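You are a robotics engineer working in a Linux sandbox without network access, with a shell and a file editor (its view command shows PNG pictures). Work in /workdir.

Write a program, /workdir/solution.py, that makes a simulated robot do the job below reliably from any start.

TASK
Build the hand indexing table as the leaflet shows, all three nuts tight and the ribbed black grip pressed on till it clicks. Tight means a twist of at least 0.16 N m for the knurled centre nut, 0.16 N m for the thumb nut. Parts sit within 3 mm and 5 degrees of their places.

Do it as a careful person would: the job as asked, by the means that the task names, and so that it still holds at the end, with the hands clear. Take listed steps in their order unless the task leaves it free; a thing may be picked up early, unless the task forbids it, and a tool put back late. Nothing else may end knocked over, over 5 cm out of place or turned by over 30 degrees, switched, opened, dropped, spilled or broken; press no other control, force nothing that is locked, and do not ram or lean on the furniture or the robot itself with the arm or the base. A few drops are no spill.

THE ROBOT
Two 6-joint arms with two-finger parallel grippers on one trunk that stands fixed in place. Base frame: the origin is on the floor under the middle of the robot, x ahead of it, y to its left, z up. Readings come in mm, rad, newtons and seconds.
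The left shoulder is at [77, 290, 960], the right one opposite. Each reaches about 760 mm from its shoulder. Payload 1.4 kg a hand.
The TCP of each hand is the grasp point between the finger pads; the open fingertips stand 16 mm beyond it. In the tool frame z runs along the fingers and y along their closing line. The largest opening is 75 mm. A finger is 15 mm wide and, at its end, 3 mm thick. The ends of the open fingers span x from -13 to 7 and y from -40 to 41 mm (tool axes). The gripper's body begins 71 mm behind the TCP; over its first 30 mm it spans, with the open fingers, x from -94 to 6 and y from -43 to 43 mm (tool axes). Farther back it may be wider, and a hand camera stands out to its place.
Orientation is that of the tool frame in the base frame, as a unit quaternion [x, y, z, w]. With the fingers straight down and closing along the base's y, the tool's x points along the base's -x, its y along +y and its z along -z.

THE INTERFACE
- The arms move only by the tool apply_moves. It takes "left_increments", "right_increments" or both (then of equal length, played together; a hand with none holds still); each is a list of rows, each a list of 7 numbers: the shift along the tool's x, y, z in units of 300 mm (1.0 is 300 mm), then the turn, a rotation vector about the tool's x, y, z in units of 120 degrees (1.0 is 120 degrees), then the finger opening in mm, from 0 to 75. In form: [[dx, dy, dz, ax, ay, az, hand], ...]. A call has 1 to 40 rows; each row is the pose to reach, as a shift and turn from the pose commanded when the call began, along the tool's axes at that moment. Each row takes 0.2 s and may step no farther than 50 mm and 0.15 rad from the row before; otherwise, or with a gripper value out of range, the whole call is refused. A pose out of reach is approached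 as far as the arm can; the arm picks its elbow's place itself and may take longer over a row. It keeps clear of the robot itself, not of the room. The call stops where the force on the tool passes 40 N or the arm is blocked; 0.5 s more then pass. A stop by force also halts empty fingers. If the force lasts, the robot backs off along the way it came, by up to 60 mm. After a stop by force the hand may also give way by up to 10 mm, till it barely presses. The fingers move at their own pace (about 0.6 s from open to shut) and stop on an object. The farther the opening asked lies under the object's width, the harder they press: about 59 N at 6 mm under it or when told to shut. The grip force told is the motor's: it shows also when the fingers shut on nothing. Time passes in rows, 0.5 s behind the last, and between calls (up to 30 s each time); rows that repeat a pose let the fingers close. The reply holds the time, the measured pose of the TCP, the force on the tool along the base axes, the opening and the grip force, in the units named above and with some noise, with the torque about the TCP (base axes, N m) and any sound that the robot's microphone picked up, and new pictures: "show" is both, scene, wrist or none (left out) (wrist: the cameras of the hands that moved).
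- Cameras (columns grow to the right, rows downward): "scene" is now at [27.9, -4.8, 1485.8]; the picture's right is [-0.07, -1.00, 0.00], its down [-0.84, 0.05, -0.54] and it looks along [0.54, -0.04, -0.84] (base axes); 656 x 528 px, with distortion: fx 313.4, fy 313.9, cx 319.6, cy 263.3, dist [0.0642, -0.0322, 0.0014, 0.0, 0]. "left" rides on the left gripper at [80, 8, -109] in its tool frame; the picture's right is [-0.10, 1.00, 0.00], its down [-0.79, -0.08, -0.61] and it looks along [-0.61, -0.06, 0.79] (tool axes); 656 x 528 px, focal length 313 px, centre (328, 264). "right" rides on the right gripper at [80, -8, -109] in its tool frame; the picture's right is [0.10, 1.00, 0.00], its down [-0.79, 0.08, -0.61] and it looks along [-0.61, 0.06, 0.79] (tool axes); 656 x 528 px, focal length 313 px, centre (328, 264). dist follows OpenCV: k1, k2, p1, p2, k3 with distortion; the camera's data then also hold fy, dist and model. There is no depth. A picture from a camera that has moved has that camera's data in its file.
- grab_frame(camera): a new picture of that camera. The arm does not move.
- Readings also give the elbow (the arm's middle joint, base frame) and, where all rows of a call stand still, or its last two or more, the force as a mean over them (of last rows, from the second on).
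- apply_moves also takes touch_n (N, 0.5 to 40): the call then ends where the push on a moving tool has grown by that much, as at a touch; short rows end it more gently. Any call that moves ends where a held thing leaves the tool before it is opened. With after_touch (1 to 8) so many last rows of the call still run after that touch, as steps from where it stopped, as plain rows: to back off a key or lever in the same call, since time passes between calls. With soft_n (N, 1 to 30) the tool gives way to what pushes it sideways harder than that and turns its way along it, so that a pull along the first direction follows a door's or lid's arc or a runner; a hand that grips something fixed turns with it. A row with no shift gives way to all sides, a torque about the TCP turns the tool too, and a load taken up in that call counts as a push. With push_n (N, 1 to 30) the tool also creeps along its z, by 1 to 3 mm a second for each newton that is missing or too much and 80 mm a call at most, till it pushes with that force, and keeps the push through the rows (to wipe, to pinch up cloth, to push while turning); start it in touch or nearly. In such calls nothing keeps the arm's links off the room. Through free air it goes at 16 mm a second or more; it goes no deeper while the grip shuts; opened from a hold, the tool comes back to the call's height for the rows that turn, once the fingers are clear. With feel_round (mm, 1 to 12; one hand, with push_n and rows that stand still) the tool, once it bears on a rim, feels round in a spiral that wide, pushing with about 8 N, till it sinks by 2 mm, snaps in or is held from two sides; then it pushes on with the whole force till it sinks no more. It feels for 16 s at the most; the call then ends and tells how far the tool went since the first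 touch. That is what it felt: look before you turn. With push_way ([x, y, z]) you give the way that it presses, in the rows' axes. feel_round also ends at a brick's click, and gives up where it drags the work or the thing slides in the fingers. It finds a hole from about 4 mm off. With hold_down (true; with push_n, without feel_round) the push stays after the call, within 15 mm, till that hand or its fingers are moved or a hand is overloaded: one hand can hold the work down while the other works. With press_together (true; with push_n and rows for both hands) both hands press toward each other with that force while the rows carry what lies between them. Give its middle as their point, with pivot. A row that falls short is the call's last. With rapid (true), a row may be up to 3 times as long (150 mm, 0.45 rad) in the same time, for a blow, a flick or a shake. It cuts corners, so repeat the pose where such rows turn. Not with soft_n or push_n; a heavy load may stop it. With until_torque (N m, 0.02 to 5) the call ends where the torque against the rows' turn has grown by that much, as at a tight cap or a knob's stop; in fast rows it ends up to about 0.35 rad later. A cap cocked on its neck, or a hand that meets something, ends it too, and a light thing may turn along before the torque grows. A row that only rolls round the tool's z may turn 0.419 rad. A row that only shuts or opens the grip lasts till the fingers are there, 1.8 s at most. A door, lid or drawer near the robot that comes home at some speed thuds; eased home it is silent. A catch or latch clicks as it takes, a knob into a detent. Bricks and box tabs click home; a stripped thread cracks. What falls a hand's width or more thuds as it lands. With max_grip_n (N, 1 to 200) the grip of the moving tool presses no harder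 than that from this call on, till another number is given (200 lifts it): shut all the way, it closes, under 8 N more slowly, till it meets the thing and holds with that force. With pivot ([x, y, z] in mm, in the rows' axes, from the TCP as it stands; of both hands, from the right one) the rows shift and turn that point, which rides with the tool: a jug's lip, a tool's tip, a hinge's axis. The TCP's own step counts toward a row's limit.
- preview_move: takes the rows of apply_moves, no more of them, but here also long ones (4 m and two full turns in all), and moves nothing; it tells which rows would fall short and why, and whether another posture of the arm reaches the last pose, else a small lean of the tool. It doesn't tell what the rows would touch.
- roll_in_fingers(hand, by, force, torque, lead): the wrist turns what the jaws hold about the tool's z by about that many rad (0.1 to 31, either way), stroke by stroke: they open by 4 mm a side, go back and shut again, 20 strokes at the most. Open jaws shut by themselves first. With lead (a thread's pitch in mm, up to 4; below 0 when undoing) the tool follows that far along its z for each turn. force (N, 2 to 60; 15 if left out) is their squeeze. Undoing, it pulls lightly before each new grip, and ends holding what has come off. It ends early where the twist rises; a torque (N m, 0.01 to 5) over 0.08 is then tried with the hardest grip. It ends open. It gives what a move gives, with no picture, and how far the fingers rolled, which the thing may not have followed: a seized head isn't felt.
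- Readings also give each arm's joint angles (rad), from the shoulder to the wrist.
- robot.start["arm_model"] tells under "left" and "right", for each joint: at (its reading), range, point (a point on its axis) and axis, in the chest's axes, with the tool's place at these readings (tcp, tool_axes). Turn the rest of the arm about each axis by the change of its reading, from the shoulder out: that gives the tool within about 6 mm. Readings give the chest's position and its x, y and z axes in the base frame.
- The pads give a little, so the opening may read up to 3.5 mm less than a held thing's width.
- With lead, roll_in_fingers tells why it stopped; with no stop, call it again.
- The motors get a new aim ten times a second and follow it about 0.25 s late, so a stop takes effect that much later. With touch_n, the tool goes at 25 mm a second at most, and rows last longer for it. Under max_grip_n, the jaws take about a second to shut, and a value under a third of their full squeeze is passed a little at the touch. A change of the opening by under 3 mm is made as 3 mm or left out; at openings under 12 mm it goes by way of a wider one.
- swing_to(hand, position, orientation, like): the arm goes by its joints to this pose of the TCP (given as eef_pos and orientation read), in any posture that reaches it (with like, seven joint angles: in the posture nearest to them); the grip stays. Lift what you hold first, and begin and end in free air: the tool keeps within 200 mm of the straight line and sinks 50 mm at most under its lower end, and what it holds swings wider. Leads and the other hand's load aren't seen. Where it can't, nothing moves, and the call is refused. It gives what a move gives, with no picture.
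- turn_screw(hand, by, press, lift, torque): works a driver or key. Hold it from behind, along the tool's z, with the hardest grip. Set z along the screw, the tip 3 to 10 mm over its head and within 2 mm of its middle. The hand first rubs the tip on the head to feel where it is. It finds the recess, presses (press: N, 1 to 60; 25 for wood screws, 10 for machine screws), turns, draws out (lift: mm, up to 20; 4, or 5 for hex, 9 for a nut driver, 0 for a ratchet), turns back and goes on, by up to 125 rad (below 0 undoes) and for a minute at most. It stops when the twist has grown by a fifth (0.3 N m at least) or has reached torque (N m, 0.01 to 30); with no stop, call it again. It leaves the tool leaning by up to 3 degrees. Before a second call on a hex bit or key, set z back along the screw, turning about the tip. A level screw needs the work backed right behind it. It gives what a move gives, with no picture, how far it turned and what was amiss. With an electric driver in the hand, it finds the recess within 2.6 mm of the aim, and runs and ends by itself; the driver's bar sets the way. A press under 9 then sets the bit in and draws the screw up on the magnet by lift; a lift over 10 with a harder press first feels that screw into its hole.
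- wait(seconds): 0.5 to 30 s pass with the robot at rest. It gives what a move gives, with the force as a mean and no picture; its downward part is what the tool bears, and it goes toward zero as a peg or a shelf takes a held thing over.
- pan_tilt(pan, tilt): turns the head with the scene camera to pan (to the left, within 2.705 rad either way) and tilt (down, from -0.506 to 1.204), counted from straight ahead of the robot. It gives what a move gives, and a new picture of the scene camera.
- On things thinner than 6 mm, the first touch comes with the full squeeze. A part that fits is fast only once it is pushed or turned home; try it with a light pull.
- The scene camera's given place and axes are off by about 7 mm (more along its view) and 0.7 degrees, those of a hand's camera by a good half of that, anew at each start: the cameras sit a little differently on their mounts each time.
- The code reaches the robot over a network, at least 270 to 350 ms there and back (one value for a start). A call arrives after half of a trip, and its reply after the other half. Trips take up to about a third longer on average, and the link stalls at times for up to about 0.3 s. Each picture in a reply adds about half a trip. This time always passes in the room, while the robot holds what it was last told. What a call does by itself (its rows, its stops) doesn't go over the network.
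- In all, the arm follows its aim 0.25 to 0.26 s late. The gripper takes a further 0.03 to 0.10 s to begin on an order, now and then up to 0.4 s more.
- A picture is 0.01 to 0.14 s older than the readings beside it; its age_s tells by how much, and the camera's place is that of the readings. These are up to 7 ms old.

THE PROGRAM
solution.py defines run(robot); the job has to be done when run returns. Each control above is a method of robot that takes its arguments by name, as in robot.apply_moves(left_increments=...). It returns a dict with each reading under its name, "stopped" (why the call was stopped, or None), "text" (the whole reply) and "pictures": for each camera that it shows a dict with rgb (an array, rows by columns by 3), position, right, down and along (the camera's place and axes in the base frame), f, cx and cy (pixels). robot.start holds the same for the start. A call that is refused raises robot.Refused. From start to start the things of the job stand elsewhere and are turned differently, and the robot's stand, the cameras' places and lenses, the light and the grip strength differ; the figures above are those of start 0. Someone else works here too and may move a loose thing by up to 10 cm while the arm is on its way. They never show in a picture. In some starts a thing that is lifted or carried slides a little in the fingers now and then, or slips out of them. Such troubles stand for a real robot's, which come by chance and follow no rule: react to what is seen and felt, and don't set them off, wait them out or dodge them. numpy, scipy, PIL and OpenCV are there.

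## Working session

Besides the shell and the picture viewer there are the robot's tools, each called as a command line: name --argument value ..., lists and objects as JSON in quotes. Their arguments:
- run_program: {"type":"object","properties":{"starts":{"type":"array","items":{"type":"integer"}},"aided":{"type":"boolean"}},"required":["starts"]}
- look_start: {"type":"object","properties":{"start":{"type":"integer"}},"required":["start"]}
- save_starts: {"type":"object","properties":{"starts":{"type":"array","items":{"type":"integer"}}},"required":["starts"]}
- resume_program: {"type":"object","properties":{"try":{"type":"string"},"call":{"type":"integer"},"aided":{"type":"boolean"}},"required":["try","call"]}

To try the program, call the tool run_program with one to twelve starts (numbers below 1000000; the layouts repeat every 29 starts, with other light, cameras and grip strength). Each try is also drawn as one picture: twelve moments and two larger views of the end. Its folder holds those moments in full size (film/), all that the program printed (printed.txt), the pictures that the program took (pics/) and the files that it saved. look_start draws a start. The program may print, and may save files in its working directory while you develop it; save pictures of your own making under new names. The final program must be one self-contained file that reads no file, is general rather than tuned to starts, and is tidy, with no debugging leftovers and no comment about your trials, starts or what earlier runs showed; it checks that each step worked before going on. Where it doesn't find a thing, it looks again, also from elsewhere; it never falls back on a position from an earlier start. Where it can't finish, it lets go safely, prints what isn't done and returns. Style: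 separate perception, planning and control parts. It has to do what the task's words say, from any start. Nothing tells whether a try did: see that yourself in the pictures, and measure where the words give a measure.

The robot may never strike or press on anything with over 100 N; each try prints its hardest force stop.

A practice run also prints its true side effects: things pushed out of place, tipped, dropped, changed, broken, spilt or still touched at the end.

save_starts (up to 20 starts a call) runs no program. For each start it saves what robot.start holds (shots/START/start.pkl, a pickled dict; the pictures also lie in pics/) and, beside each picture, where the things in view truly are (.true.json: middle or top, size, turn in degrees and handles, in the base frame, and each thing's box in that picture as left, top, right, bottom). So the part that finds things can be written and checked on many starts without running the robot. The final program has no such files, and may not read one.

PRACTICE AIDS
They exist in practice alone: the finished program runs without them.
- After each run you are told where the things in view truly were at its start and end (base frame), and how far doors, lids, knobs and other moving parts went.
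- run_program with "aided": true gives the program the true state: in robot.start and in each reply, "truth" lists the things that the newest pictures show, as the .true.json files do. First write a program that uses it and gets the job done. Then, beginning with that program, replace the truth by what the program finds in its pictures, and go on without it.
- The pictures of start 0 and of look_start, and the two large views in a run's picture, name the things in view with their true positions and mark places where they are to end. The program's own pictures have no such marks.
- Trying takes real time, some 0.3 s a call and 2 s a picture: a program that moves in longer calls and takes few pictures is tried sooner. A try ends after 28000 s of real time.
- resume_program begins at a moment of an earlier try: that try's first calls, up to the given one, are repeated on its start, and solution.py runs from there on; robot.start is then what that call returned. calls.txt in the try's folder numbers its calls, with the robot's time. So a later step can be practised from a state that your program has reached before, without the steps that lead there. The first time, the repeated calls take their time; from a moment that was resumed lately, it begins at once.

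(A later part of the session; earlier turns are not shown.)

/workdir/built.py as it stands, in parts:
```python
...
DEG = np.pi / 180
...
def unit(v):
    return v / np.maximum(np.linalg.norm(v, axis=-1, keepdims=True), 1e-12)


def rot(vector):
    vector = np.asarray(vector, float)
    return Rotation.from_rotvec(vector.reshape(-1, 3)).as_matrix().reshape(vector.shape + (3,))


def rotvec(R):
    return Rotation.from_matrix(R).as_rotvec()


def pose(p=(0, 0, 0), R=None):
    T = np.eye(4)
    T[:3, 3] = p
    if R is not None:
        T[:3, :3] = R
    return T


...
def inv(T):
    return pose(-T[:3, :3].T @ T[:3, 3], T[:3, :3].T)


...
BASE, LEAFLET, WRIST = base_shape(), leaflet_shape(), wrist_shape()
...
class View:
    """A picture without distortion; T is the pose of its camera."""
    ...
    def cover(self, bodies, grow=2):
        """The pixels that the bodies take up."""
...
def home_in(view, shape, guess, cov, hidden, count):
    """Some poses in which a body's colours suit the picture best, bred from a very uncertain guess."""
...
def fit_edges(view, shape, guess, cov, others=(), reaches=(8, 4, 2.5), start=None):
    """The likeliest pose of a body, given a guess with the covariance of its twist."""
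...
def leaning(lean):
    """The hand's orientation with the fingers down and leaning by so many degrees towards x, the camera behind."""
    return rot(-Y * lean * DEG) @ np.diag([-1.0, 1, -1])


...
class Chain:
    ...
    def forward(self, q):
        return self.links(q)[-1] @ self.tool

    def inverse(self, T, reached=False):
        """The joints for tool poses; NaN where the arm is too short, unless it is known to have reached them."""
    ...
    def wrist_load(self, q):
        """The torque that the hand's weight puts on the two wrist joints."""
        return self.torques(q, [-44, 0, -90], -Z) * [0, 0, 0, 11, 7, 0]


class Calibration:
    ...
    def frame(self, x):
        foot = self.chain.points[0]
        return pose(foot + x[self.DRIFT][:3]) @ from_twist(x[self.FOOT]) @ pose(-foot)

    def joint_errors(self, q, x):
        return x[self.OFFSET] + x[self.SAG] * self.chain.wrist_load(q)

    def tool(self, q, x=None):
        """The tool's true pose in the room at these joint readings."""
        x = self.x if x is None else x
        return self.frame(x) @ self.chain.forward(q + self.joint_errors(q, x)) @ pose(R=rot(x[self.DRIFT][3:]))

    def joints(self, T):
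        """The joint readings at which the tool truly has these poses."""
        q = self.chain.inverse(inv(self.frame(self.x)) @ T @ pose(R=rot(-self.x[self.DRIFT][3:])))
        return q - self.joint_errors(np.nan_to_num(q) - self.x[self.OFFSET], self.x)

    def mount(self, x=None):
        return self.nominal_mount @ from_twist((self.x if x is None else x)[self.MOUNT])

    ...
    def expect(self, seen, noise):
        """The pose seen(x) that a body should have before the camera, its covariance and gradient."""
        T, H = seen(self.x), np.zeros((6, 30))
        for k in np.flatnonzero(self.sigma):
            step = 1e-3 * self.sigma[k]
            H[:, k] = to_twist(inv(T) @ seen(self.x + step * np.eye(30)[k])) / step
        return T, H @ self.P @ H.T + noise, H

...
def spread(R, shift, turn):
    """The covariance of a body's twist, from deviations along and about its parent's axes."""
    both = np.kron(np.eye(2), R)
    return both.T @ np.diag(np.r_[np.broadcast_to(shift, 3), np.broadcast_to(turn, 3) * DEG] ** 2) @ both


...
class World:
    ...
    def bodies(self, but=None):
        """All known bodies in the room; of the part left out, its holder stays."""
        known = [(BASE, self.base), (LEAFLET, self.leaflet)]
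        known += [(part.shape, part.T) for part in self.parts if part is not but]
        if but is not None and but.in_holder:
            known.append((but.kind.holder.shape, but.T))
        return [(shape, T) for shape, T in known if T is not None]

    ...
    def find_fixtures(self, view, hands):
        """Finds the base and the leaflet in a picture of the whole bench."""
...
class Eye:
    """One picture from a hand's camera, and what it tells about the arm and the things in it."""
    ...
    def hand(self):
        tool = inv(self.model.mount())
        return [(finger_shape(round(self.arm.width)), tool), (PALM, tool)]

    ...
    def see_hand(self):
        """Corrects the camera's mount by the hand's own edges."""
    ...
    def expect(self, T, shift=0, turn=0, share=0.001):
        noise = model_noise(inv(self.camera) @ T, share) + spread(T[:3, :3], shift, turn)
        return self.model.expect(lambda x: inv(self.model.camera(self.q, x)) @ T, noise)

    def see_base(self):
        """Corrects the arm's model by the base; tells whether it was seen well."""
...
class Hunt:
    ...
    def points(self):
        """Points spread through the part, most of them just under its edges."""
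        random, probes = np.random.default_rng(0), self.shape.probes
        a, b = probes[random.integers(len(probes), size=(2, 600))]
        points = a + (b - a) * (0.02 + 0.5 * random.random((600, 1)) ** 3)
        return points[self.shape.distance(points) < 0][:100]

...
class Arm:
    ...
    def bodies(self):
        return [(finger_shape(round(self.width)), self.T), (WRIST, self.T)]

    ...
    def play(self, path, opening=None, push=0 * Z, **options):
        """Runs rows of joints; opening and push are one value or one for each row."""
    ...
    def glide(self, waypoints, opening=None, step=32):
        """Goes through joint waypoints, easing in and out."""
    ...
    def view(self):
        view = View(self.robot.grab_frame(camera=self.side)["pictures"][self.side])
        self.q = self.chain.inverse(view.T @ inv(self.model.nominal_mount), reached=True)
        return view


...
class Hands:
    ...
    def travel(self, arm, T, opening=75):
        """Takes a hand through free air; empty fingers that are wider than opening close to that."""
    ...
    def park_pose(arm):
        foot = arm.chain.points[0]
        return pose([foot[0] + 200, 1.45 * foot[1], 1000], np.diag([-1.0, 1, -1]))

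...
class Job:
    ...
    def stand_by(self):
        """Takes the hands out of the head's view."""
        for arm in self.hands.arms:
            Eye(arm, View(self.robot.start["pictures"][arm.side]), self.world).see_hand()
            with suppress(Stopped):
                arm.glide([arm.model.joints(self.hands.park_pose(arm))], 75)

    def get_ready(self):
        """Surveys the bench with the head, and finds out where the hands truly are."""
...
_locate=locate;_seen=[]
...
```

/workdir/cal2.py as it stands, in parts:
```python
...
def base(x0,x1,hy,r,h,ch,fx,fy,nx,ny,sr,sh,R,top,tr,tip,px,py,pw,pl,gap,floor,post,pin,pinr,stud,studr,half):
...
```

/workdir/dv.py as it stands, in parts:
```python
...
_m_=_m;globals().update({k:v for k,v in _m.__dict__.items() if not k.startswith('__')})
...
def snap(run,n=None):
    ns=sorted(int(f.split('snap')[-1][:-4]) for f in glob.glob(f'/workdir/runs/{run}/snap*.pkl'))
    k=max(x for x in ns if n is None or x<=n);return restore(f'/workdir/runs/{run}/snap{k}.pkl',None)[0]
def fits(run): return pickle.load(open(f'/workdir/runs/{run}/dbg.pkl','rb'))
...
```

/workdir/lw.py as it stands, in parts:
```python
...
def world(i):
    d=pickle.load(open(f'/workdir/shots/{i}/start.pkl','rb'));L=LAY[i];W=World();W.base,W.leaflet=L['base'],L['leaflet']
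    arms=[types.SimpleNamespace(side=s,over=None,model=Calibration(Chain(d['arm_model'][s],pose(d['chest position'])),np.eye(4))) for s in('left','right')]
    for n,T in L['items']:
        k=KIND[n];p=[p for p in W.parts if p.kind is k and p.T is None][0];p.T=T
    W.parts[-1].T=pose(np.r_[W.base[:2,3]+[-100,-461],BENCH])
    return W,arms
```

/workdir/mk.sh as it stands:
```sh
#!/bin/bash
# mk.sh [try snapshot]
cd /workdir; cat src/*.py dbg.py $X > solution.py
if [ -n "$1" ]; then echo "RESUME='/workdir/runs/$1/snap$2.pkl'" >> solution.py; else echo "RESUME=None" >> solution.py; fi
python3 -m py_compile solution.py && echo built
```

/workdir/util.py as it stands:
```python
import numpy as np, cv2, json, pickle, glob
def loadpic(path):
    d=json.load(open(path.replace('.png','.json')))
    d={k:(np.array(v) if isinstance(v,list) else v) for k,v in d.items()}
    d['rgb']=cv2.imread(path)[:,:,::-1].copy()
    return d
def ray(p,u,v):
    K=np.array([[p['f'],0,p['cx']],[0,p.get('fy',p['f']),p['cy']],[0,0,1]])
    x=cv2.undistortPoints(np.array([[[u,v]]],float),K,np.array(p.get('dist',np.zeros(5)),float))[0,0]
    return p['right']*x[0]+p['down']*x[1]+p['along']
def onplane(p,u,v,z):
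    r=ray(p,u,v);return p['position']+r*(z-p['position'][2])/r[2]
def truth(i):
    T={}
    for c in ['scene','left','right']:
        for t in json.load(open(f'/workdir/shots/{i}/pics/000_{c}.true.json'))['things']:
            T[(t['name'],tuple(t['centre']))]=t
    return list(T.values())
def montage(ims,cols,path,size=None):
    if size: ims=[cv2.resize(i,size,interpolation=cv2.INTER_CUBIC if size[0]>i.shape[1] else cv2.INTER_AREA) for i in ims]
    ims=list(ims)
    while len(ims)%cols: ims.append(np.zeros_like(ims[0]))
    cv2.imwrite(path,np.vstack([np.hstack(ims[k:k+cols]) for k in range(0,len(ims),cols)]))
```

View /workdir/m.png

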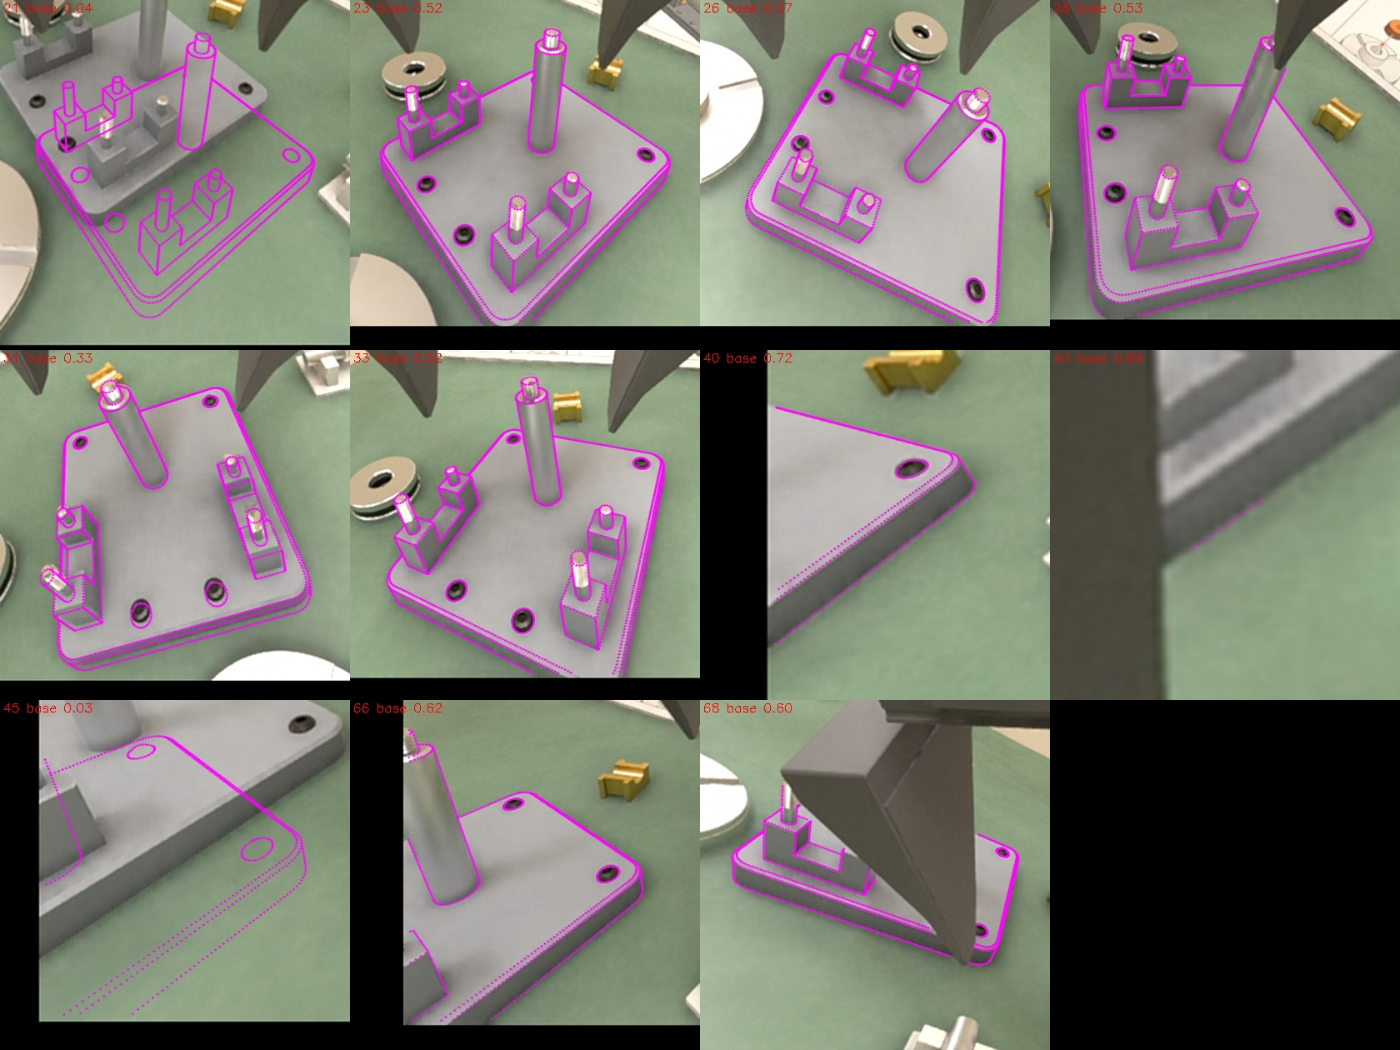

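```bash
cd /workdir && nproc && export OMP_NUM_THREADS=1 OPENBLAS_NUM_THREADS=1 && cat > t44.py <<'E'
# free base fits in a clean try's pictures
from dv import *
import util,multiprocessing as mp;_m_=sys.modules["solution"]
run=sys.argv[1];st=int(run.split('start')[1])
S=pickle.load(open(f'shots/{st}/start.pkl','rb'))
R=types.SimpleNamespace(start=S);J=Job(R)
P=lambda n:glob.glob(f'/workdir/runs/{run}/pics/{n:03d}_*.png')[0]
for arm in J.hands.arms:
    e=Eye(arm,View(S['pictures'][arm.side]),J.world);e.see_hand()
    arm.q=arm.model.joints(J.hands.park_pose(arm))
v=View(util.loadpic(P(3)));hands=[b for a in J.hands.arms for b in a.bodies()]
J.world.find_fixtures(v,hands)
os.chdir('/tmp/dv')
def eye(n):
    f=P(n);arm=J.hands.arms['right' in f];v=View(util.loadpic(f));arm.q=arm.chain.inverse(v.T@inv(arm.model.nominal_mount),reached=True);arm.width=75
    return Eye(arm,v,J.world)
for n in (6,8,11,13,16,21,23,26,28,33): e=eye(n);e.see_base();e.see_hand()
def one(n):
    e=eye(n);T,cov,_=e.expect(J.world.base);cov=cov+spread(np.eye(3),[8,8,6],[1.5,1.5,1.5])
    o=e.hand();fits=[_m_._locate(e.view,BASE,T,cov,o,r) for r in (12,24)]
    try: fits+=[fit_edges(e.view,BASE,T,cov,o,(20,12,6,3.5,2.5),r) for r in home_in(e.view,BASE,T,cov,e.view.cover(o),3)]
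    except Exception: pass
    f=max(fits,key=lambda f:f.support*(f.count>100))
    return n,e.arm.side,e.q,f,T
ns=[int(x) for x in sys.argv[2].split(',')]
with mp.Pool(4) as p: res=p.map(one,ns)
for n,side,q,f,T in res:
    arm=J.hands.arms[side=='right'];A=J.world.base@inv(f.T)@inv(arm.model.mount());B=arm.model.tool(q)
    print(n,side[0],'%.2f'%f.support,f.count,'q',(q/DEG).round(0),'load',arm.chain.wrist_load(q)[3:5].round(2),'err',(A-B)[:3,3].round(1),(rotvec(B[:3,:3].T@A[:3,:3])/DEG).round(1))
pickle.dump((res,J.world.base,[a.model for a in J.hands.arms]),open('/workdir/t44.pkl','wb'))
E
time python3 t44.py 045_start169 21,23,26,28,31,33,40,45,66,68,144,146,155,157,159,165,168,172,196,204,206,209,226,261,545,547,554,556,558,561,563,571,583,592,595,618,640,767,794,796,802,804,806,810,817,820,826,832,842,844,899,990,1024,1026,1028,1030,1032,1034,1036,1039,1043
```

```text
2
21 r 0.53 1870 q [45. 50. 55. 49. 91.  1.] load [ 0.72 -0.01] err [2.  1.5 1.1] [-0. -0.  0.]
23 r 0.52 1823 q [47. 55. 49. 43. 90.  6.] load [0.88 0.  ] err [1.4 0.5 0.5] [0.1 0.  0. ]
26 r 0.57 1839 q [ 52.  55.  52.  46.  91. -49.] load [ 0.75 -0.01] err [1.7 0.7 0.5] [-0.1  0.1 -0. ]
28 r 0.53 1732 q [ 50.  50.  67.  26.  91. -16.] load [ 1.   -0.01] err [ 0.1  2.9 -0. ] [-0.2 -0.1 -0.3]
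31 r 0.56 1887 q [41. 61. 38. 53. 87. 61.] load [0.76 0.03] err [-4.   0.8 -0.3] [ 0.   0.  -0.2]
33 r 0.52 1797 q [44. 60. 44. 44. 88. 29.] load [0.89 0.01] err [-0. -0.  0.] [ 0.  -0.   0.1]
40 r 0.75 379 q [15. 43. 73. 46. 89.  6.] load [0.5  0.01] err [-4.9  8.3 10. ] [ 1.8 -0.6  1.2]
45 r 0.22 1016 q [31. 65. 38. 39. 90.  6.] load [ 1.02 -0.  ] err [-40.7 -26.   -9.8] [-1.   2.3 -0.9]
66 r 0.62 671 q [30. 58. 48. 36. 90.  6.] load [ 1.01 -0.  ] err [-0.7  3.5  1.4] [-0.3 -0.1  0.2]
68 r 0.61 859 q [ 36.  52.  66.  25.  93. -49.] load [ 0.99 -0.02] err [1.6 4.  1.7] [ 0.1 -0.2  0.2]
144 r 0.00 0 q [ 19.  41.  82.  48. 108.  85.] load [ 0.27 -0.17] err [0.8 0.9 0.2] [-0.   0.  -0.1]
146 r 0.00 0 q [ 17.  44.  87.  39. 108.  83.] load [ 0.28 -0.17] err [0.8 0.9 0.2] [-0.   0.  -0.1]
155 r 0.41 1680 q [ 47.  63.  40.  56. 103.  48.] load [ 0.57 -0.12] err [-0.6  0.1 -0.7] [ 0.   0.1 -0.1]
157 r 0.41 1587 q [ 46.  62.  48.  48. 103.  48.] load [ 0.6  -0.11] err [0.2 2.2 0.4] [-0.  -0.1 -0.1]
159 r 0.41 1602 q [ 46.  61.  49.  47. 103.  48.] load [ 0.62 -0.11] err [0.4 2.1 0.6] [-0.  -0.2 -0.1]
165 r 0.43 1538 q [ 47.  62.  49.  47. 103.  48.] load [ 0.59 -0.12] err [ 2.6 -0.2  1.2] [ 0.2 -0.4  0.1]
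168 r 0.44 1450 q [ 47.  63.  50.  45. 103.  48.] load [ 0.58 -0.12] err [1.5 1.  2. ] [ 0.2 -0.2  0. ]
172 r 0.46 1732 q [ 48.  55.  51.  54. 104.  50.] load [ 0.57 -0.12] err [1.9 0.8 0.1] [ 0.  -0.2  0.1]
196 r 0.46 1416 q [ 23.   7. 147. -21.  87.   1.] load [1.21 0.02] err [3.8 1.8 1.4] [-0.4 -0.3  0.5]
204 r 0.37 1418 q [ 23.  21. 137. -26.  87.   1.] load [1.21 0.02] err [3.  2.9 2.7] [-0.7 -0.1  0.3]
206 r 0.42 1558 q [ 58.  67.  37.  43. 121.  54.] load [ 0.82 -0.23] err [-0.3  0.3 -0.6] [-0.4 -0.2 -0.1]
209 r 0.35 1447 q [ 57.  71.  34.  43. 122.  54.] load [ 0.79 -0.24] err [-0.9 -0.6 -0.6] [-0.4 -0.2 -0.1]
226 r 0.36 1391 q [ 57.  75.  26.  46. 121.  53.] load [ 0.81 -0.23] err [-6.5 -6.1 -1.2] [-0.5 -0.1 -0.1]
261 r 0.38 1391 q [ 59.  66.  46.  33. 127.  53.] load [ 0.84 -0.27] err [ 1.4  1.4 -0.7] [-0.4 -0.2 -0.1]
545 r 0.41 1361 q [ 60.  64.  55.  22. 134.  51.] load [ 0.89 -0.29] err [ 3.   1.1 -1.6] [-0.4 -0.3 -0. ]
547 r 0.41 1597 q [ 25.  16. 144. -33.  89.   3.] load [1.32 0.01] err [3.7 4.5 0.6] [-0.9 -0.3  0.3]
554 r 0.45 1430 q [25. 45. 70. 58. 88.  5.] load [0.23 0.02] err [2.4 4.8 1.8] [-0.  -0.3 -0.1]
556 r 0.66 452 q [ 32.  37.  86.  50.  88. -47.] load [0.22 0.02] err [5.9 6.  7.3] [ 0.2  1.7 -0.3]
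558 r 0.00 0 q [17. 40. 80. 52. 89. 58.] load [0.22 0.01] err [0.7 0.8 0.2] [-0.   0.  -0.1]
561 r 0.43 535 q [ 24.  41.  79.  53.  88. -10.] load [0.22 0.02] err [10.6  4.7  0.9] [-2.2  2.7 -0.2]
563 r 0.45 588 q [ 24.  44.  83.  45.  88. -10.] load [0.21 0.02] err [4.6 3.3 3.2] [-0.2 -0.1 -0.1]
571 r 0.32 586 q [28. 40. 78. 54. 88. -4.] load [0.24 0.02] err [4.  3.  1.2] [-0.3 -0.   0.1]
583 r 0.43 1530 q [ 58.  68.  37.  45. 121.  53.] load [ 0.78 -0.24] err [-1.   1.1 -0.6] [-0.4 -0.2 -0.2]
592 r 0.39 1373 q [ 57.  77.  24.  46. 122.  53.] load [ 0.83 -0.24] err [-6.2 -7.5 -1.9] [-0.4 -0.2 -0.1]
595 r 0.44 1244 q [ 23.  19. 136. -22.  84.  -3.] load [1.19 0.04] err [4.2 5.9 0.9] [-0.9 -0.   0.2]
618 r 0.41 1477 q [ 58.  66.  44.  36. 127.  53.] load [ 0.84 -0.27] err [ 0.   1.7 -1.6] [-0.4 -0.1 -0.2]
640 r 0.44 1311 q [ 61.  65.  55.  21. 135.  54.] load [ 0.88 -0.3 ] err [ 5.7 -0.7  0.8] [ 0.  -0.6  0.1]
767 r 0.41 1561 q [ 65.  55.  63.  27. 136.  58.] load [ 0.78 -0.32] err [ 3.5  0.9 -1.1] [ 0.1 -0.3  0. ]
794 r 0.47 1418 q [29. 32. 96. 24. 88.  4.] load [0.77 0.01] err [3.5 2.7 1.6] [-0.2 -0.3  0.2]
796 r 0.48 1191 q [30. 40. 93. 19. 88.  3.] load [0.75 0.02] err [3.4 4.6 1.4] [-0.4 -0.2  0.1]
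802 r 0.47 1291 q [29. 42. 89. 21. 88.  3.] load [0.76 0.02] err [2.9 5.6 0.6] [-0.4 -0.1 -0. ]
804 r 0.36 1722 q [ 43.  63.  36.  61.  75. -42.] load [0.57 0.13] err [-6.2 -5.3 -6.2] [-0.7  1.2  0.3]
806 r 0.35 1690 q [ 43.  64.  39.  58.  75. -42.] load [0.54 0.13] err [-2.4 -1.7 -0.3] [0.  0.5 0.1]
810 r 0.37 1652 q [ 44.  67.  34.  59.  75. -42.] load [0.57 0.13] err [-5.9 -2.9  0.9] [-0.1  0.3 -0.1]
817 r 0.35 1598 q [ 43.  67.  31.  56.  74. -44.] load [0.73 0.13] err [-24.7 -19.  -32.5] [-4.1  4.1  1.3]
820 r 0.32 950 q [ 22.  28. 115.  13.  92.  10.] load [ 0.69 -0.02] err [10.7 10.5 13.3] [-1.  -1.8 -1.5]
826 r 0.44 1224 q [21. 38. 85. 53. 90.  6.] load [0.11 0.  ] err [4.9 4.8 1.9] [-0.  -0.6  0.1]
832 r 0.51 1396 q [ 21.  10. 133.   6.  89.   4.] load [0.87 0.01] err [5.3 4.1 0.2] [-0.6 -0.2  0.4]
842 r 0.35 1713 q [ 42.  56.  50.  50.  71. -42.] load [0.65 0.16] err [1.1 0.4 0.7] [-0.2  0.2  0.1]
844 r 0.40 1387 q [ 32.  40.  99.  -8.  41. -37.] load [1.04 0.26] err [-0.5  4.3  1.5] [-0.6  0.2  0.2]
899 r 0.38 1458 q [ 32.  41.  97.  -4.  44. -39.] load [1.02 0.26] err [0.5 4.3 2.1] [-0.5  0.1  0.2]
990 r 0.36 1498 q [ 33.  39. 100.  -8.  46. -36.] load [1.07 0.24] err [2.1 1.8 0.9] [-0.4  0.1  0.3]
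1024 r 0.46 1089 q [ 25.  30. 112.  11.  91.   9.] load [ 0.74 -0.01] err [1.7 4.  1.9] [ 0.  -0.5  0.5]
1026 r 0.10 1685 q [ 43.  65.  30.  64.  75. -42.] load [0.58 0.13] err [-14.2 -38.2  -6.4] [-0.7 -1.4  0.6]
1028 r 0.35 1689 q [ 44.  65.  38.  58.  75. -42.] load [0.55 0.13] err [-3.4 -1.4 -0.2] [-0.1  0.3 -0.1]
1030 r 0.36 1637 q [ 43.  66.  35.  59.  75. -43.] load [0.55 0.13] err [-5.2 -2.6 -0.2] [-0.2  0.3 -0.1]
1032 r 0.35 1644 q [ 43.  66.  36.  58.  75. -42.] load [0.55 0.13] err [-4.6 -2.8  1.4] [-0.1  0.2 -0.1]
1034 r 0.35 1641 q [ 43.  67.  33.  59.  75. -42.] load [0.55 0.13] err [-4.7 -5.1  0.3] [-0.2  0.1  0.1]
1036 r 0.35 1651 q [ 44.  68.  31.  60.  75. -42.] load [0.57 0.13] err [-7.1 -7.5 -0.3] [-0.1  0.2  0.1]
1039 r 0.35 1531 q [ 43.  67.  39.  56.  76. -42.] load [0.52 0.12] err [-2.1 -3.2  0.6] [-0.   0.4  0.2]
1043 r 0.37 1729 q [ 41.  60.  37.  66.  76. -44.] load [0.48 0.12] err [-4.4 -0.1 -1.1] [-0.1  0.1 -0.2]
real	0m45.304s
user	1m9.513s
sys	0m2.233s
```

```bash
cd /workdir && export OMP_NUM_THREADS=1 OPENBLAS_NUM_THREADS=1 && cat > t45.py <<'E'
from dv import *
from scipy.optimize import least_squares
res,base,models=pickle.load(open('t44.pkl','rb'));M=models[1]
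print('straight at',(M.chain.at[2]-M.chain.crook)/DEG, M.chain.points.round(1), M.chain.limits.T/DEG)
D=[(n,q,f) for n,s,q,f,T in res if f.support>.34 and f.count>1300 and n not in (817,)]
x0=np.zeros(30);x0[M.SAG]=np.array([0,0,0,.4,.9,0])*DEG;x0[:6]=M.x[:6]
idx=[k for k in range(6,24) if M.sigma[k]]
def full(u): x=x0.copy();x[idx]+=u*M.sigma[idx];return x
def errs(u):
    x=full(u);out=[]
    for n,q,f in D:
        A=base@inv(f.T)@inv(M.mount(x));B=M.tool(q,x);out.append(np.r_[(A-B)[:3,3],rotvec(B[:3,:3].T@A[:3,:3])/DEG])
    return np.array(out)
for w in (1,.1):
  r=least_squares(lambda u:np.r_[(errs(u)/[1,1,1,.15,.15,.15]).ravel(),w*u],np.zeros(len(idx)))
  x=full(r.x);print('off',x[6:12]/DEG,'sag',x[12:18]/DEG,'foot',x[18:24]*[1,1,1,57,57,57]);E=errs(r.x);print('rms',np.sqrt((E**2).mean(0)))
for (n,q,f),e in sorted(zip(D,E),key=lambda z:z[0][1][2]): print(n,(q/DEG).round(0),e.round(1))
E
python3 t45.py
```

```text
straight at 13.750980677519243 [[  60.1 -300.   919.1]
 [  78.  -309.   960. ]
 [  98.5 -319.3 1223. ]
 [ 323.7 -432.6 1233.5]
 [ 358.9 -450.4 1159.4]
 [ 323.4 -433.  1124.2]] [[-148.  -88.    2.  -88.    2. -118.]
 [ 173.  118.  175.   88.  178.  118.]]
off [ 0.01  2.57 -2.5   7.94  0.97 -2.57] sag [0.   0.   0.   0.04 1.25 0.  ] foot [ 18.89 -11.2   -5.57  -0.37  -1.24   0.03]
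rms [2.7  2.26 1.31 0.18 0.2  0.14]
off [ 0.02  2.72 -2.59  8.    0.97 -2.58] sag [0.   0.   0.   0.   1.34 0.  ] foot [ 18.75 -11.17  -5.54  -0.29  -1.3    0.01]
rms [2.71 2.23 1.3  0.18 0.2  0.14]
592 [ 57.  77.  24.  46. 122.  53.] [-4.2 -6.1 -0.7 -0.2  0.1 -0. ]
226 [ 57.  75.  26.  46. 121.  53.] [-4.6 -4.9 -0.2 -0.3  0.2 -0. ]
1036 [ 44.  68.  31.  60.  75. -42.] [-4.7 -6.1 -0.6  0.  -0.   0. ]
1034 [ 43.  67.  33.  59.  75. -42.] [-2.4 -3.7  0.  -0.1 -0.1 -0. ]
209 [ 57.  71.  34.  43. 122.  54.] [ 0.7  0.2  0.5 -0.3  0.1 -0. ]
810 [ 44.  67.  34.  59.  75. -42.] [-3.7 -1.6  0.7 -0.   0.  -0.2]
1030 [ 43.  66.  35.  59.  75. -43.] [-3.  -1.3 -0.5 -0.1  0.  -0.2]
804 [ 43.  63.  36.  61.  75. -42.] [-3.7 -4.1 -6.5 -0.6  0.9  0.2]
1032 [ 43.  66.  36.  58.  75. -42.] [-2.5 -1.5  1.1 -0.  -0.1 -0.2]
1043 [ 41.  60.  37.  66.  76. -44.] [-2.   1.  -1.7  0.1 -0.1 -0.3]
583 [ 58.  68.  37.  45. 121.  53.] [ 0.8  1.8  0.4 -0.3  0.1 -0. ]
206 [ 58.  67.  37.  43. 121.  54.] [ 1.6  0.9  0.4 -0.3  0.   0.1]
1028 [ 44.  65.  38.  58.  75. -42.] [-1.4 -0.2 -0.5 -0.   0.  -0.2]
31 [41. 61. 38. 53. 87. 61.] [-2.2  0.8 -1.   0.  -0.  -0.2]
806 [ 43.  64.  39.  58.  75. -42.] [-0.4 -0.5 -0.6  0.1  0.2 -0. ]
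1039 [ 43.  67.  39.  56.  76. -42.] [-0.3 -2.   0.3  0.1  0.1  0. ]
155 [ 47.  63.  40.  56. 103.  48.] [ 0.9  0.5 -0.8 -0.   0.2 -0.1]
618 [ 58.  66.  44.  36. 127.  53.] [ 1.3  1.7 -0.6 -0.2  0.3 -0. ]
33 [44. 60. 44. 44. 88. 29.] [ 1.6 -0.3 -0.4  0.1 -0.1  0.1]
261 [ 59.  66.  46.  33. 127.  53.] [ 2.4  1.4  0.5 -0.2  0.1  0. ]
157 [ 46.  62.  48.  48. 103.  48.] [ 1.   2.3  0.3 -0.  -0.  -0.2]
165 [ 47.  62.  49.  47. 103.  48.] [ 3.3 -0.2  1.1  0.2 -0.3  0.1]
159 [ 46.  61.  49.  47. 103.  48.] [ 1.1  2.   0.4 -0.  -0.1 -0.1]
23 [47. 55. 49. 43. 90.  6.] [ 3.1  0.2  0.3  0.1 -0.   0.1]
168 [ 47.  63.  50.  45. 103.  48.] [ 2.   1.1  1.9  0.2 -0.1 -0. ]
842 [ 42.  56.  50.  50.  71. -42.] [ 2.6  0.8  0.1 -0.  -0.1  0. ]
172 [ 48.  55.  51.  54. 104.  50.] [ 3.1  0.9 -0.  -0.  -0.1  0. ]
26 [ 52.  55.  52.  46.  91. -49.] [ 3.5  1.2  0.7 -0.1 -0.1  0. ]
21 [45. 50. 55. 49. 91.  1.] [ 3.4  1.2  0.5 -0.1 -0.1  0. ]
545 [ 60.  64.  55.  22. 134.  51.] [ 3.4  0.5 -0.3 -0.1  0.1  0.1]
640 [ 61.  65.  55.  21. 135.  54.] [ 6.  -1.2  2.1  0.4 -0.2  0.2]
767 [ 65.  55.  63.  27. 136.  58.] [4.3 0.3 0.5 0.3 0.1 0.2]
28 [ 50.  50.  67.  26.  91. -16.] [ 0.8  2.  -0.  -0.2 -0.1 -0.2]
554 [25. 45. 70. 58. 88.  5.] [ 1.2  3.8 -0.   0.2 -0.4 -0.3]
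794 [29. 32. 96. 24. 88.  4.] [ 0.6  0.6  0.1  0.1 -0.3  0. ]
899 [ 32.  41.  97.  -4.  44. -39.] [-1.4  2.7  1.3  0.   0.1  0. ]
844 [ 32.  40.  99.  -8.  41. -37.] [-2.4  2.8  0.6 -0.1  0.2 -0. ]
990 [ 33.  39. 100.  -8.  46. -36.] [0.1 0.1 0.2 0.1 0.1 0.2]
832 [ 21.  10. 133.   6.  89.   4.] [-0.5  2.2 -1.5  0.  -0.2  0.1]
204 [ 23.  21. 137. -26.  87.   1.] [-3.6 -0.1  2.2  0.   0.1 -0. ]
547 [ 25.  16. 144. -33.  89.   3.] [-3.   1.4 -0.1 -0.2 -0.1  0.1]
196 [ 23.   7. 147. -21.  87.   1.] [-2.8 -0.7 -0.1  0.2 -0.1  0.2]
```

```bash
cd /workdir && export OMP_NUM_THREADS=1 OPENBLAS_NUM_THREADS=1 && cat > t46.py <<'E'
from dv import *
import util
res,base,models=pickle.load(open('t44.pkl','rb'));M=models[1]
S=pickle.load(open('shots/169/start.pkl','rb'));print({k:v for k,v in S['arm_model']['right'].items()});print(S['right_joint angles'],S['right_elbow'],S['chest position'])
for n,s,q,f,T in res:
    if n in (21,28,31,206,209,226,261,583,592,1028,1030,1034,1036,1039,1043,196):
        v=View(util.loadpic(f'runs/045_start169/pics/{n:03d}_right.png'));A=v.T@inv(M.nominal_mount);B=M.chain.forward(q)
        seen=base@inv(f.T)@inv(M.mount())
        print(n,(A-B)[:3,3].round(2),(rotvec(B[:3,:3].T@A[:3,:3])/DEG).round(2),'read',A[:3,3].round(1),'seen',seen[:3,3].round(1),'diff',(seen-A)[:3,3].round(1),(rotvec(seen[:3,:3]@A[:3,:3].T)/DEG).round(1),'q3 %.0f'%(q[2]/DEG))
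E
python3 t46.py
```

```text
{'at': [-0.4667, 0.08727, 0.0, 1.68215, 1.3734, 1.58232, -0.46792], 'range': [[-2.58309, 3.01942], [-1.53589, 2.05949], [0.0, 0.0], [0.03491, 3.05433], [-1.53589, 1.53589], [0.03491, 3.10669], [-2.05949, 2.05949]], 'point': [[60.0, -300.0, -40.9], [77.9, -309.0, 0.0], [77.9, -309.0, 0.0], [98.4, -319.3, 263.0], [323.5, -432.7, 273.5], [358.7, -450.5, 199.4], [323.2, -433.1, 164.2]], 'axis': [[0.0, 0.0, 1.0], [0.45, 0.893, 0.0], [0.0, 0.0, 0.0], [0.45, 0.893, 0.0], [0.45, 0.893, 0.0], [-0.893, 0.45, 0.0012], [-0.0063, -0.0097, -0.9999]], 'slides': [False, False, False, False, False, False, False], 'tcp': [278.4, -434.4, 33.4], 'tool_axes': [[-1.0, -0.0011, 0.0063], [-0.0012, 1.0, -0.0097], [-0.0063, -0.0097, -0.9999]]}
[-0.466, 0.087, 0.0, 1.682, 1.374, 1.583, -0.468] [99.0, -319.1, 1222.9] [0.0, 0.0, 960.0]
21 [0.01 0.   0.  ] [-0. -0.  0.] read [442.8  80.3 887.8] seen [450.5  48.4 872.3] diff [  7.7 -32.  -15.5] [-7.3  3.2  2. ] q3 55
28 [0.01 0.   0.  ] [ 0. -0.  0.] read [443.4 134.1 858.5] seen [452.9 103.4 836.1] diff [  9.5 -30.7 -22.5] [-7.9  2.3  1.9] q3 67
31 [ 0.01 -0.    0.01] [-0. -0.  0.] read [476.9 123.8 886.4] seen [476.1  92.3 863.3] diff [ -0.8 -31.5 -23.1] [-7.1  3.4  2.1] q3 38
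196 [0.01 0.   0.01] [-0. -0.  0.] read [ 387.1 -149.7  832.5] seen [ 391.5 -173.1  812.4] diff [  4.4 -23.4 -20.2] [-5.7  5.   0.9] q3 147
206 [ 0.02  0.01 -0.01] [-0. -0.  0.] read [438.4 192.8 845.4] seen [447.8 156.6 822.1] diff [  9.4 -36.2 -23.3] [-8.9  2.4  1.7] q3 37
209 [ 0.02  0.   -0.01] [-0. -0.  0.] read [445.4 191.5 822.3] seen [453.7 153.8 799.5] diff [  8.2 -37.7 -22.8] [-9.   2.6  1.8] q3 34
226 [ 0.03  0.   -0.01] [-0. -0.  0.] read [453.1 194.5 821.5] seen [455.5 151.2 797.6] diff [  2.4 -43.3 -23.9] [-8.9  2.7  1.8] q3 26
261 [ 0.03  0.01 -0.01] [-0. -0.  0.] read [442.3 190.4 822.9] seen [454.  155.5 799.4] diff [ 11.7 -34.8 -23.5] [-9.3  2.5  1.5] q3 46
583 [ 0.02  0.01 -0.01] [-0. -0.  0.] read [436.7 187.9 841.3] seen [445.1 152.2 818.8] diff [  8.5 -35.6 -22.4] [-9.   2.5  1.8] q3 37
592 [ 0.03  0.   -0.01] [-0. -0.  0.] read [452.3 201.2 817.5] seen [455.3 156.4 792.6] diff [  3.1 -44.8 -24.9] [-9.1  2.5  1.7] q3 24
1028 [ 0.01 -0.    0.01] [ 0. -0. -0.] read [456.4  99.2 837.9] seen [458.9  64.8 821.5] diff [  2.5 -34.4 -16.4] [-6.8  2.8  2.2] q3 38
1030 [ 0.01 -0.    0.01] [ 0. -0. -0.] read [461.4  97.8 838.4] seen [461.9  62.3 821.8] diff [  0.5 -35.5 -16.6] [-6.8  2.9  2.3] q3 35
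1034 [ 0.01 -0.    0.01] [ 0. -0. -0.] read [461.4 100.9 836.3] seen [462.5  62.8 820.1] diff [  1.1 -38.1 -16.2] [-6.6  3.   2.1] q3 33
1036 [ 0.01 -0.    0.01] [ 0. -0. -0.] read [463.6 103.6 837.4] seen [462.3  63.  820.3] diff [ -1.3 -40.6 -17. ] [-6.8  2.9  2. ] q3 31
1039 [ 0.01 -0.    0.01] [ 0. -0. -0.] read [459.9  93.8 813.6] seen [463.4  57.3 798.7] diff [  3.5 -36.6 -15. ] [-6.9  2.9  2. ] q3 39
1043 [ 0.01 -0.    0.01] [ 0. -0. -0.] read [459.4  65.2 880. ] seen [459.9  33.6 864.4] diff [  0.5 -31.7 -15.6] [-6.4  3.1  2.4] q3 37
```

```bash
cd /workdir && export OMP_NUM_THREADS=1 OPENBLAS_NUM_THREADS=1 && cat > t47.py <<'E'
from dv import *
from scipy.optimize import least_squares
for run in sorted(glob.glob('runs/041_*')+glob.glob('runs/039_*')):
    run=run[5:]
    try: F,R=fits(run);J=snap(run)
    except Exception as e: continue
    for arm in J.hands.arms:
        M=arm.model;s=arm.side;out=[]
        for n,k,r in R:
            if s+'_joint angles' in r:
                q=np.delete(r[s+'_joint angles'],2);T=M.chain.forward(q);out.append([q[2]/DEG,*(T[:3,3]-r[s+'_eef_pos'])])
        out=np.array(out)
        D=[f for f in F if f['what']=='see_base' and f['side']==s and f['support']>.33 and f['ok']]
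        x0=M.x.copy();x0[24:]=0;idx=[k for k in range(6,24) if M.sigma[k]]
        D=D[::max(1,len(D)//70)]+[f for f in D if f['q'][2]<42*DEG]
        def full(u): x=x0.copy();x[idx]+=u*M.sigma[idx];return x
        Q=np.array([f['q'] for f in D]);A=np.array([J.world.base@inv(f['T'])@inv(M.mount()) for f in D])
        def errs(u):
            x=full(u);B=M.frame(x)@M.chain.forward(Q+M.joint_errors(Q,x))
            return np.c_[(A-B)[:,:3,3],rotvec(B[:,:3,:3].transpose(0,2,1)@A[:,:3,:3])/DEG]
        r=least_squares(lambda u:np.r_[(errs(u)/[1,1,1,.2,.2,.2]).ravel(),u],np.zeros(len(idx)),loss='soft_l1');E=errs(r.x)
        rad=E[:,0]*np.cos(Q[:,0])+E[:,1]*np.sin(Q[:,0]);b=Q[:,2]/DEG
        print(run,s[0],'fk err max',np.abs(out[:,1:]).max().round(1),'min q3 %.0f'%out[:,0].min(),'off',(full(r.x)[6:12]/DEG).round(1),'rad',[(lo,round(float(np.median(rad[(b>=lo)&(b<hi)])),1)) for lo,hi in ((0,30),(30,36),(36,42),(42,50),(50,70),(70,100),(100,180)) if ((b>=lo)&(b<hi)).any()])
E
python3 t47.py
```

```text
039_start135 l fk err max 0.9 min q3 36 off [ 0.1  0.9  0.4 -1.   0.7 -1.9] rad [(30, 0.8), (36, 1.1), (42, -0.2), (50, -0.6), (70, -0.0), (100, 0.1)]
039_start135 r fk err max 0.9 min q3 34 off [-0.   1.1  0.2  3.8 -0.4 -3. ] rad [(30, 0.5), (50, -0.2), (70, -0.4), (100, 0.2)]
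041_start140 l fk err max 1.0 min q3 32 off [-0.1  0.9 -0.   1.1 -1.3 -1.9] rad [(30, -1.2), (36, -0.5), (42, -0.1), (50, 0.1), (70, 0.1), (100, 0.2)]
041_start140 r fk err max 1.1 min q3 24 off [ 0.1  2.7 -2.   7.3  1.  -2.5] rad [(0, -6.3), (30, -1.0), (36, -2.1), (42, 1.0), (50, 0.7), (70, 0.9), (100, -1.8)]
041_start144 l fk err max 0.9 min q3 31 off [-0.4  1.1 -0.9  4.7 -2.   1.8] rad [(30, 0.6), (36, -0.2), (42, -0.2), (50, -0.0), (70, 0.3), (100, 0.0)]
041_start144 r fk err max 0.9 min q3 36 off [ 0.4  1.7 -0.5  2.8  0.5 -1.4] rad [(30, -1.2), (36, -1.1), (42, -0.4), (50, -0.2), (70, 0.1), (100, 0.0)]
041_start148 l fk err max 1.1 min q3 44 off [-0.2  0.3 -0.6 -3.9 -3.   1.1] rad [(50, -0.2), (70, -0.2), (100, 0.4)]
041_start148 r fk err max 0.8 min q3 27 off [ 0.6  1.7 -0.3  0.3  2.3 -2. ] rad [(0, -0.1), (30, -0.2), (42, 0.3), (50, 0.0), (70, 0.1), (100, 0.1)]
041_start149 l fk err max 1.1 min q3 24 off [-0.2  1.2 -0.4 -0.4 -2.1  5.9] rad [(0, -0.1), (30, 0.7), (36, -0.3), (42, -0.0), (50, 0.0), (70, 0.2), (100, -0.1)]
041_start149 r fk err max 1.0 min q3 21 off [ 0.3  2.1 -1.  -6.3 -0.5 -2.9] rad [(36, -4.0), (42, -1.0), (50, 0.2), (70, 0.3), (100, -0.0)]
041_start150 l fk err max 1.0 min q3 33 off [-0.1  0.8 -0.2  1.   0.4  0.9] rad [(42, -0.4), (50, 0.1), (70, -0.1), (100, 0.1)]
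041_start150 r fk err max 0.9 min q3 30 off [ 0.2  1.3 -0.2 -1.9 -0.7 -3.4] rad [(0, 0.3), (30, -0.2), (42, -0.0), (50, 0.2), (70, -0.1)]
041_start151 l fk err max 1.0 min q3 39 off [ 0.1  1.3 -0.   1.5  0.3  0.4] rad [(36, -0.0), (42, -0.6), (50, -0.2), (70, -0.3), (100, 1.2)]
041_start151 r fk err max 0.9 min q3 39 off [ 0.1  1.8 -0.1 -0.6 -0.2  2.4] rad [(36, 0.3), (42, -0.2), (50, -0.1), (70, 0.0)]
041_start152 l fk err max 1.0 min q3 48 off [ 0.3  0.7 -0.3  0.1  3.6 -3. ] rad [(50, -0.1), (70, -0.2), (100, 0.8)]
041_start152 r fk err max 0.9 min q3 28 off [ 0.2  1.7 -1.9 -2.7 -1.2  6.1] rad [(0, -2.6), (30, -0.3), (36, 0.4), (42, 0.0), (50, 0.6), (70, 0.2), (100, -0.5)]
041_start153 l fk err max 1.2 min q3 34 off [ 0.2  1.1 -0.1  1.9 -0.2 -1.1] rad [(30, 0.3), (36, -1.0), (42, 0.8), (50, 0.2), (70, 0.4), (100, -0.3)]
041_start153 r fk err max 1.3 min q3 18 off [-0.2  1.1  0.  -1.  -1.5  4.3] rad [(0, 1.2), (30, -0.0), (36, -0.1), (42, -0.2), (50, -0.0), (70, 0.1), (100, 0.1)]
041_start154 l fk err max 1.0 min q3 29 off [-0.1  1.  -0.7  0.1 -1.6  3. ] rad [(0, -0.4), (30, 1.0), (36, 0.6), (42, -0.1), (50, -0.2), (70, 0.1), (100, 0.5)]
041_start154 r fk err max 1.0 min q3 26 off [-0.4  1.5 -0.4 -2.  -3.3 -0.8] rad [(0, -0.6), (36, -0.3), (42, 0.0), (50, 0.0), (70, -0.5), (100, 0.4)]
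041_start155 l fk err max 1.1 min q3 25 off [-0.2  1.3 -0.7  2.7 -2.1  2. ] rad [(0, -2.4), (36, 0.0), (42, -0.2), (50, -0.2), (70, -0.2), (100, 0.4)]
041_start155 r fk err max 1.1 min q3 27 off [-0.2  3.  -1.4  3.1 -1.3 -6.4] rad [(0, -1.3), (30, -0.8), (36, 0.1), (42, 0.4), (50, 0.6), (70, 0.2), (100, -0.1)]
041_start156 l fk err max 1.1 min q3 22 off [-0.   0.3  0.4  0.   1.6 -1. ] rad [(0, -1.2), (36, 0.5), (42, -0.1), (50, -0.1), (70, 0.2), (100, 0.3)]
041_start156 r fk err max 1.1 min q3 29 off [ 0.2  1.6 -0.3  1.5  1.   1.2] rad [(0, -0.9), (30, -0.1), (36, -0.0), (42, 0.1), (50, 0.3), (70, 0.2), (100, -0.3)]
041_start157 l fk err max 1.0 min q3 26 off [0.2 1.1 0.  1.5 2.4 0.8] rad [(0, -0.1), (36, -0.1), (42, 0.1), (50, 0.0), (70, -0.1), (100, 0.0)]
041_start157 r fk err max 1.0 min q3 30 off [ 0.3  0.3  0.1 -2.5  0.5  2.4] rad [(36, -0.3), (42, -0.2), (50, 0.1), (70, -0.2), (100, 0.2)]
```

```bash
cd /workdir && cat > x_sweep.py <<'E'

def _build(self):
    self.stand_by();self.get_ready()
    arm=self.hands.arms[1];base=self.world.base
    R=rot(Z*45*DEG)@leaning(15)
    def at(r): 
        foot=arm.chain.points[0];d=unit((base[:3,3]-foot)*[1,1,0]);return pose([*(foot+r*d)[:2],885],R)
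    rs=[r for r in np.arange(480,720,2.) if np.isfinite(arm.model.joints(at(r))).all()]
    qs=np.array([arm.model.joints(at(r)) for r in rs])
    want=[70,55,45,40,35,30,25,20,17,20,25,30,35,40,45,55,70]
    self.hands.travel(arm,at(rs[np.abs(qs[:,2]/DEG-70).argmin()]))
    for w in want:
        q=np.array([np.interp(-w*DEG,-qs[:,2],qs[:,k]) for k in range(6)])
        try: arm.glide([q]);arm.play(np.array([q]*3))
        except Trouble as t: print(t)
        e=Eye(arm,arm.view(),self.world);T,cov,_=e.expect(base);cov=cov+spread(np.eye(3),[8,8,6],[1.5,1.5,1.5])
        f=max([_locate(e.view,BASE,T,cov,e.hand(),r) for r in (12,24)],key=lambda f:f.support)
        A=base@inv(f.T)@inv(arm.model.mount());B=arm.T;d=(A-B)[:3,3];a=arm.q[0]
        print(w,(arm.q/DEG).round(1),(np.delete(arm.reply['right_joint angles'],2)/DEG).round(1),'sup %.2f rad %.1f tan %.1f z %.1f'%(f.support,d[0]*np.cos(a)+d[1]*np.sin(a),-d[0]*np.sin(a)+d[1]*np.cos(a),d[2]),(rotvec(A[:3,:3]@B[:3,:3].T)/DEG).round(1),arm.reply['right_wrist_force'],arm.reply['chest position'],arm.reply['right_elbow'])
Job.build=_build
E
X=x_sweep.py ./mk.sh
```

```text
built
```

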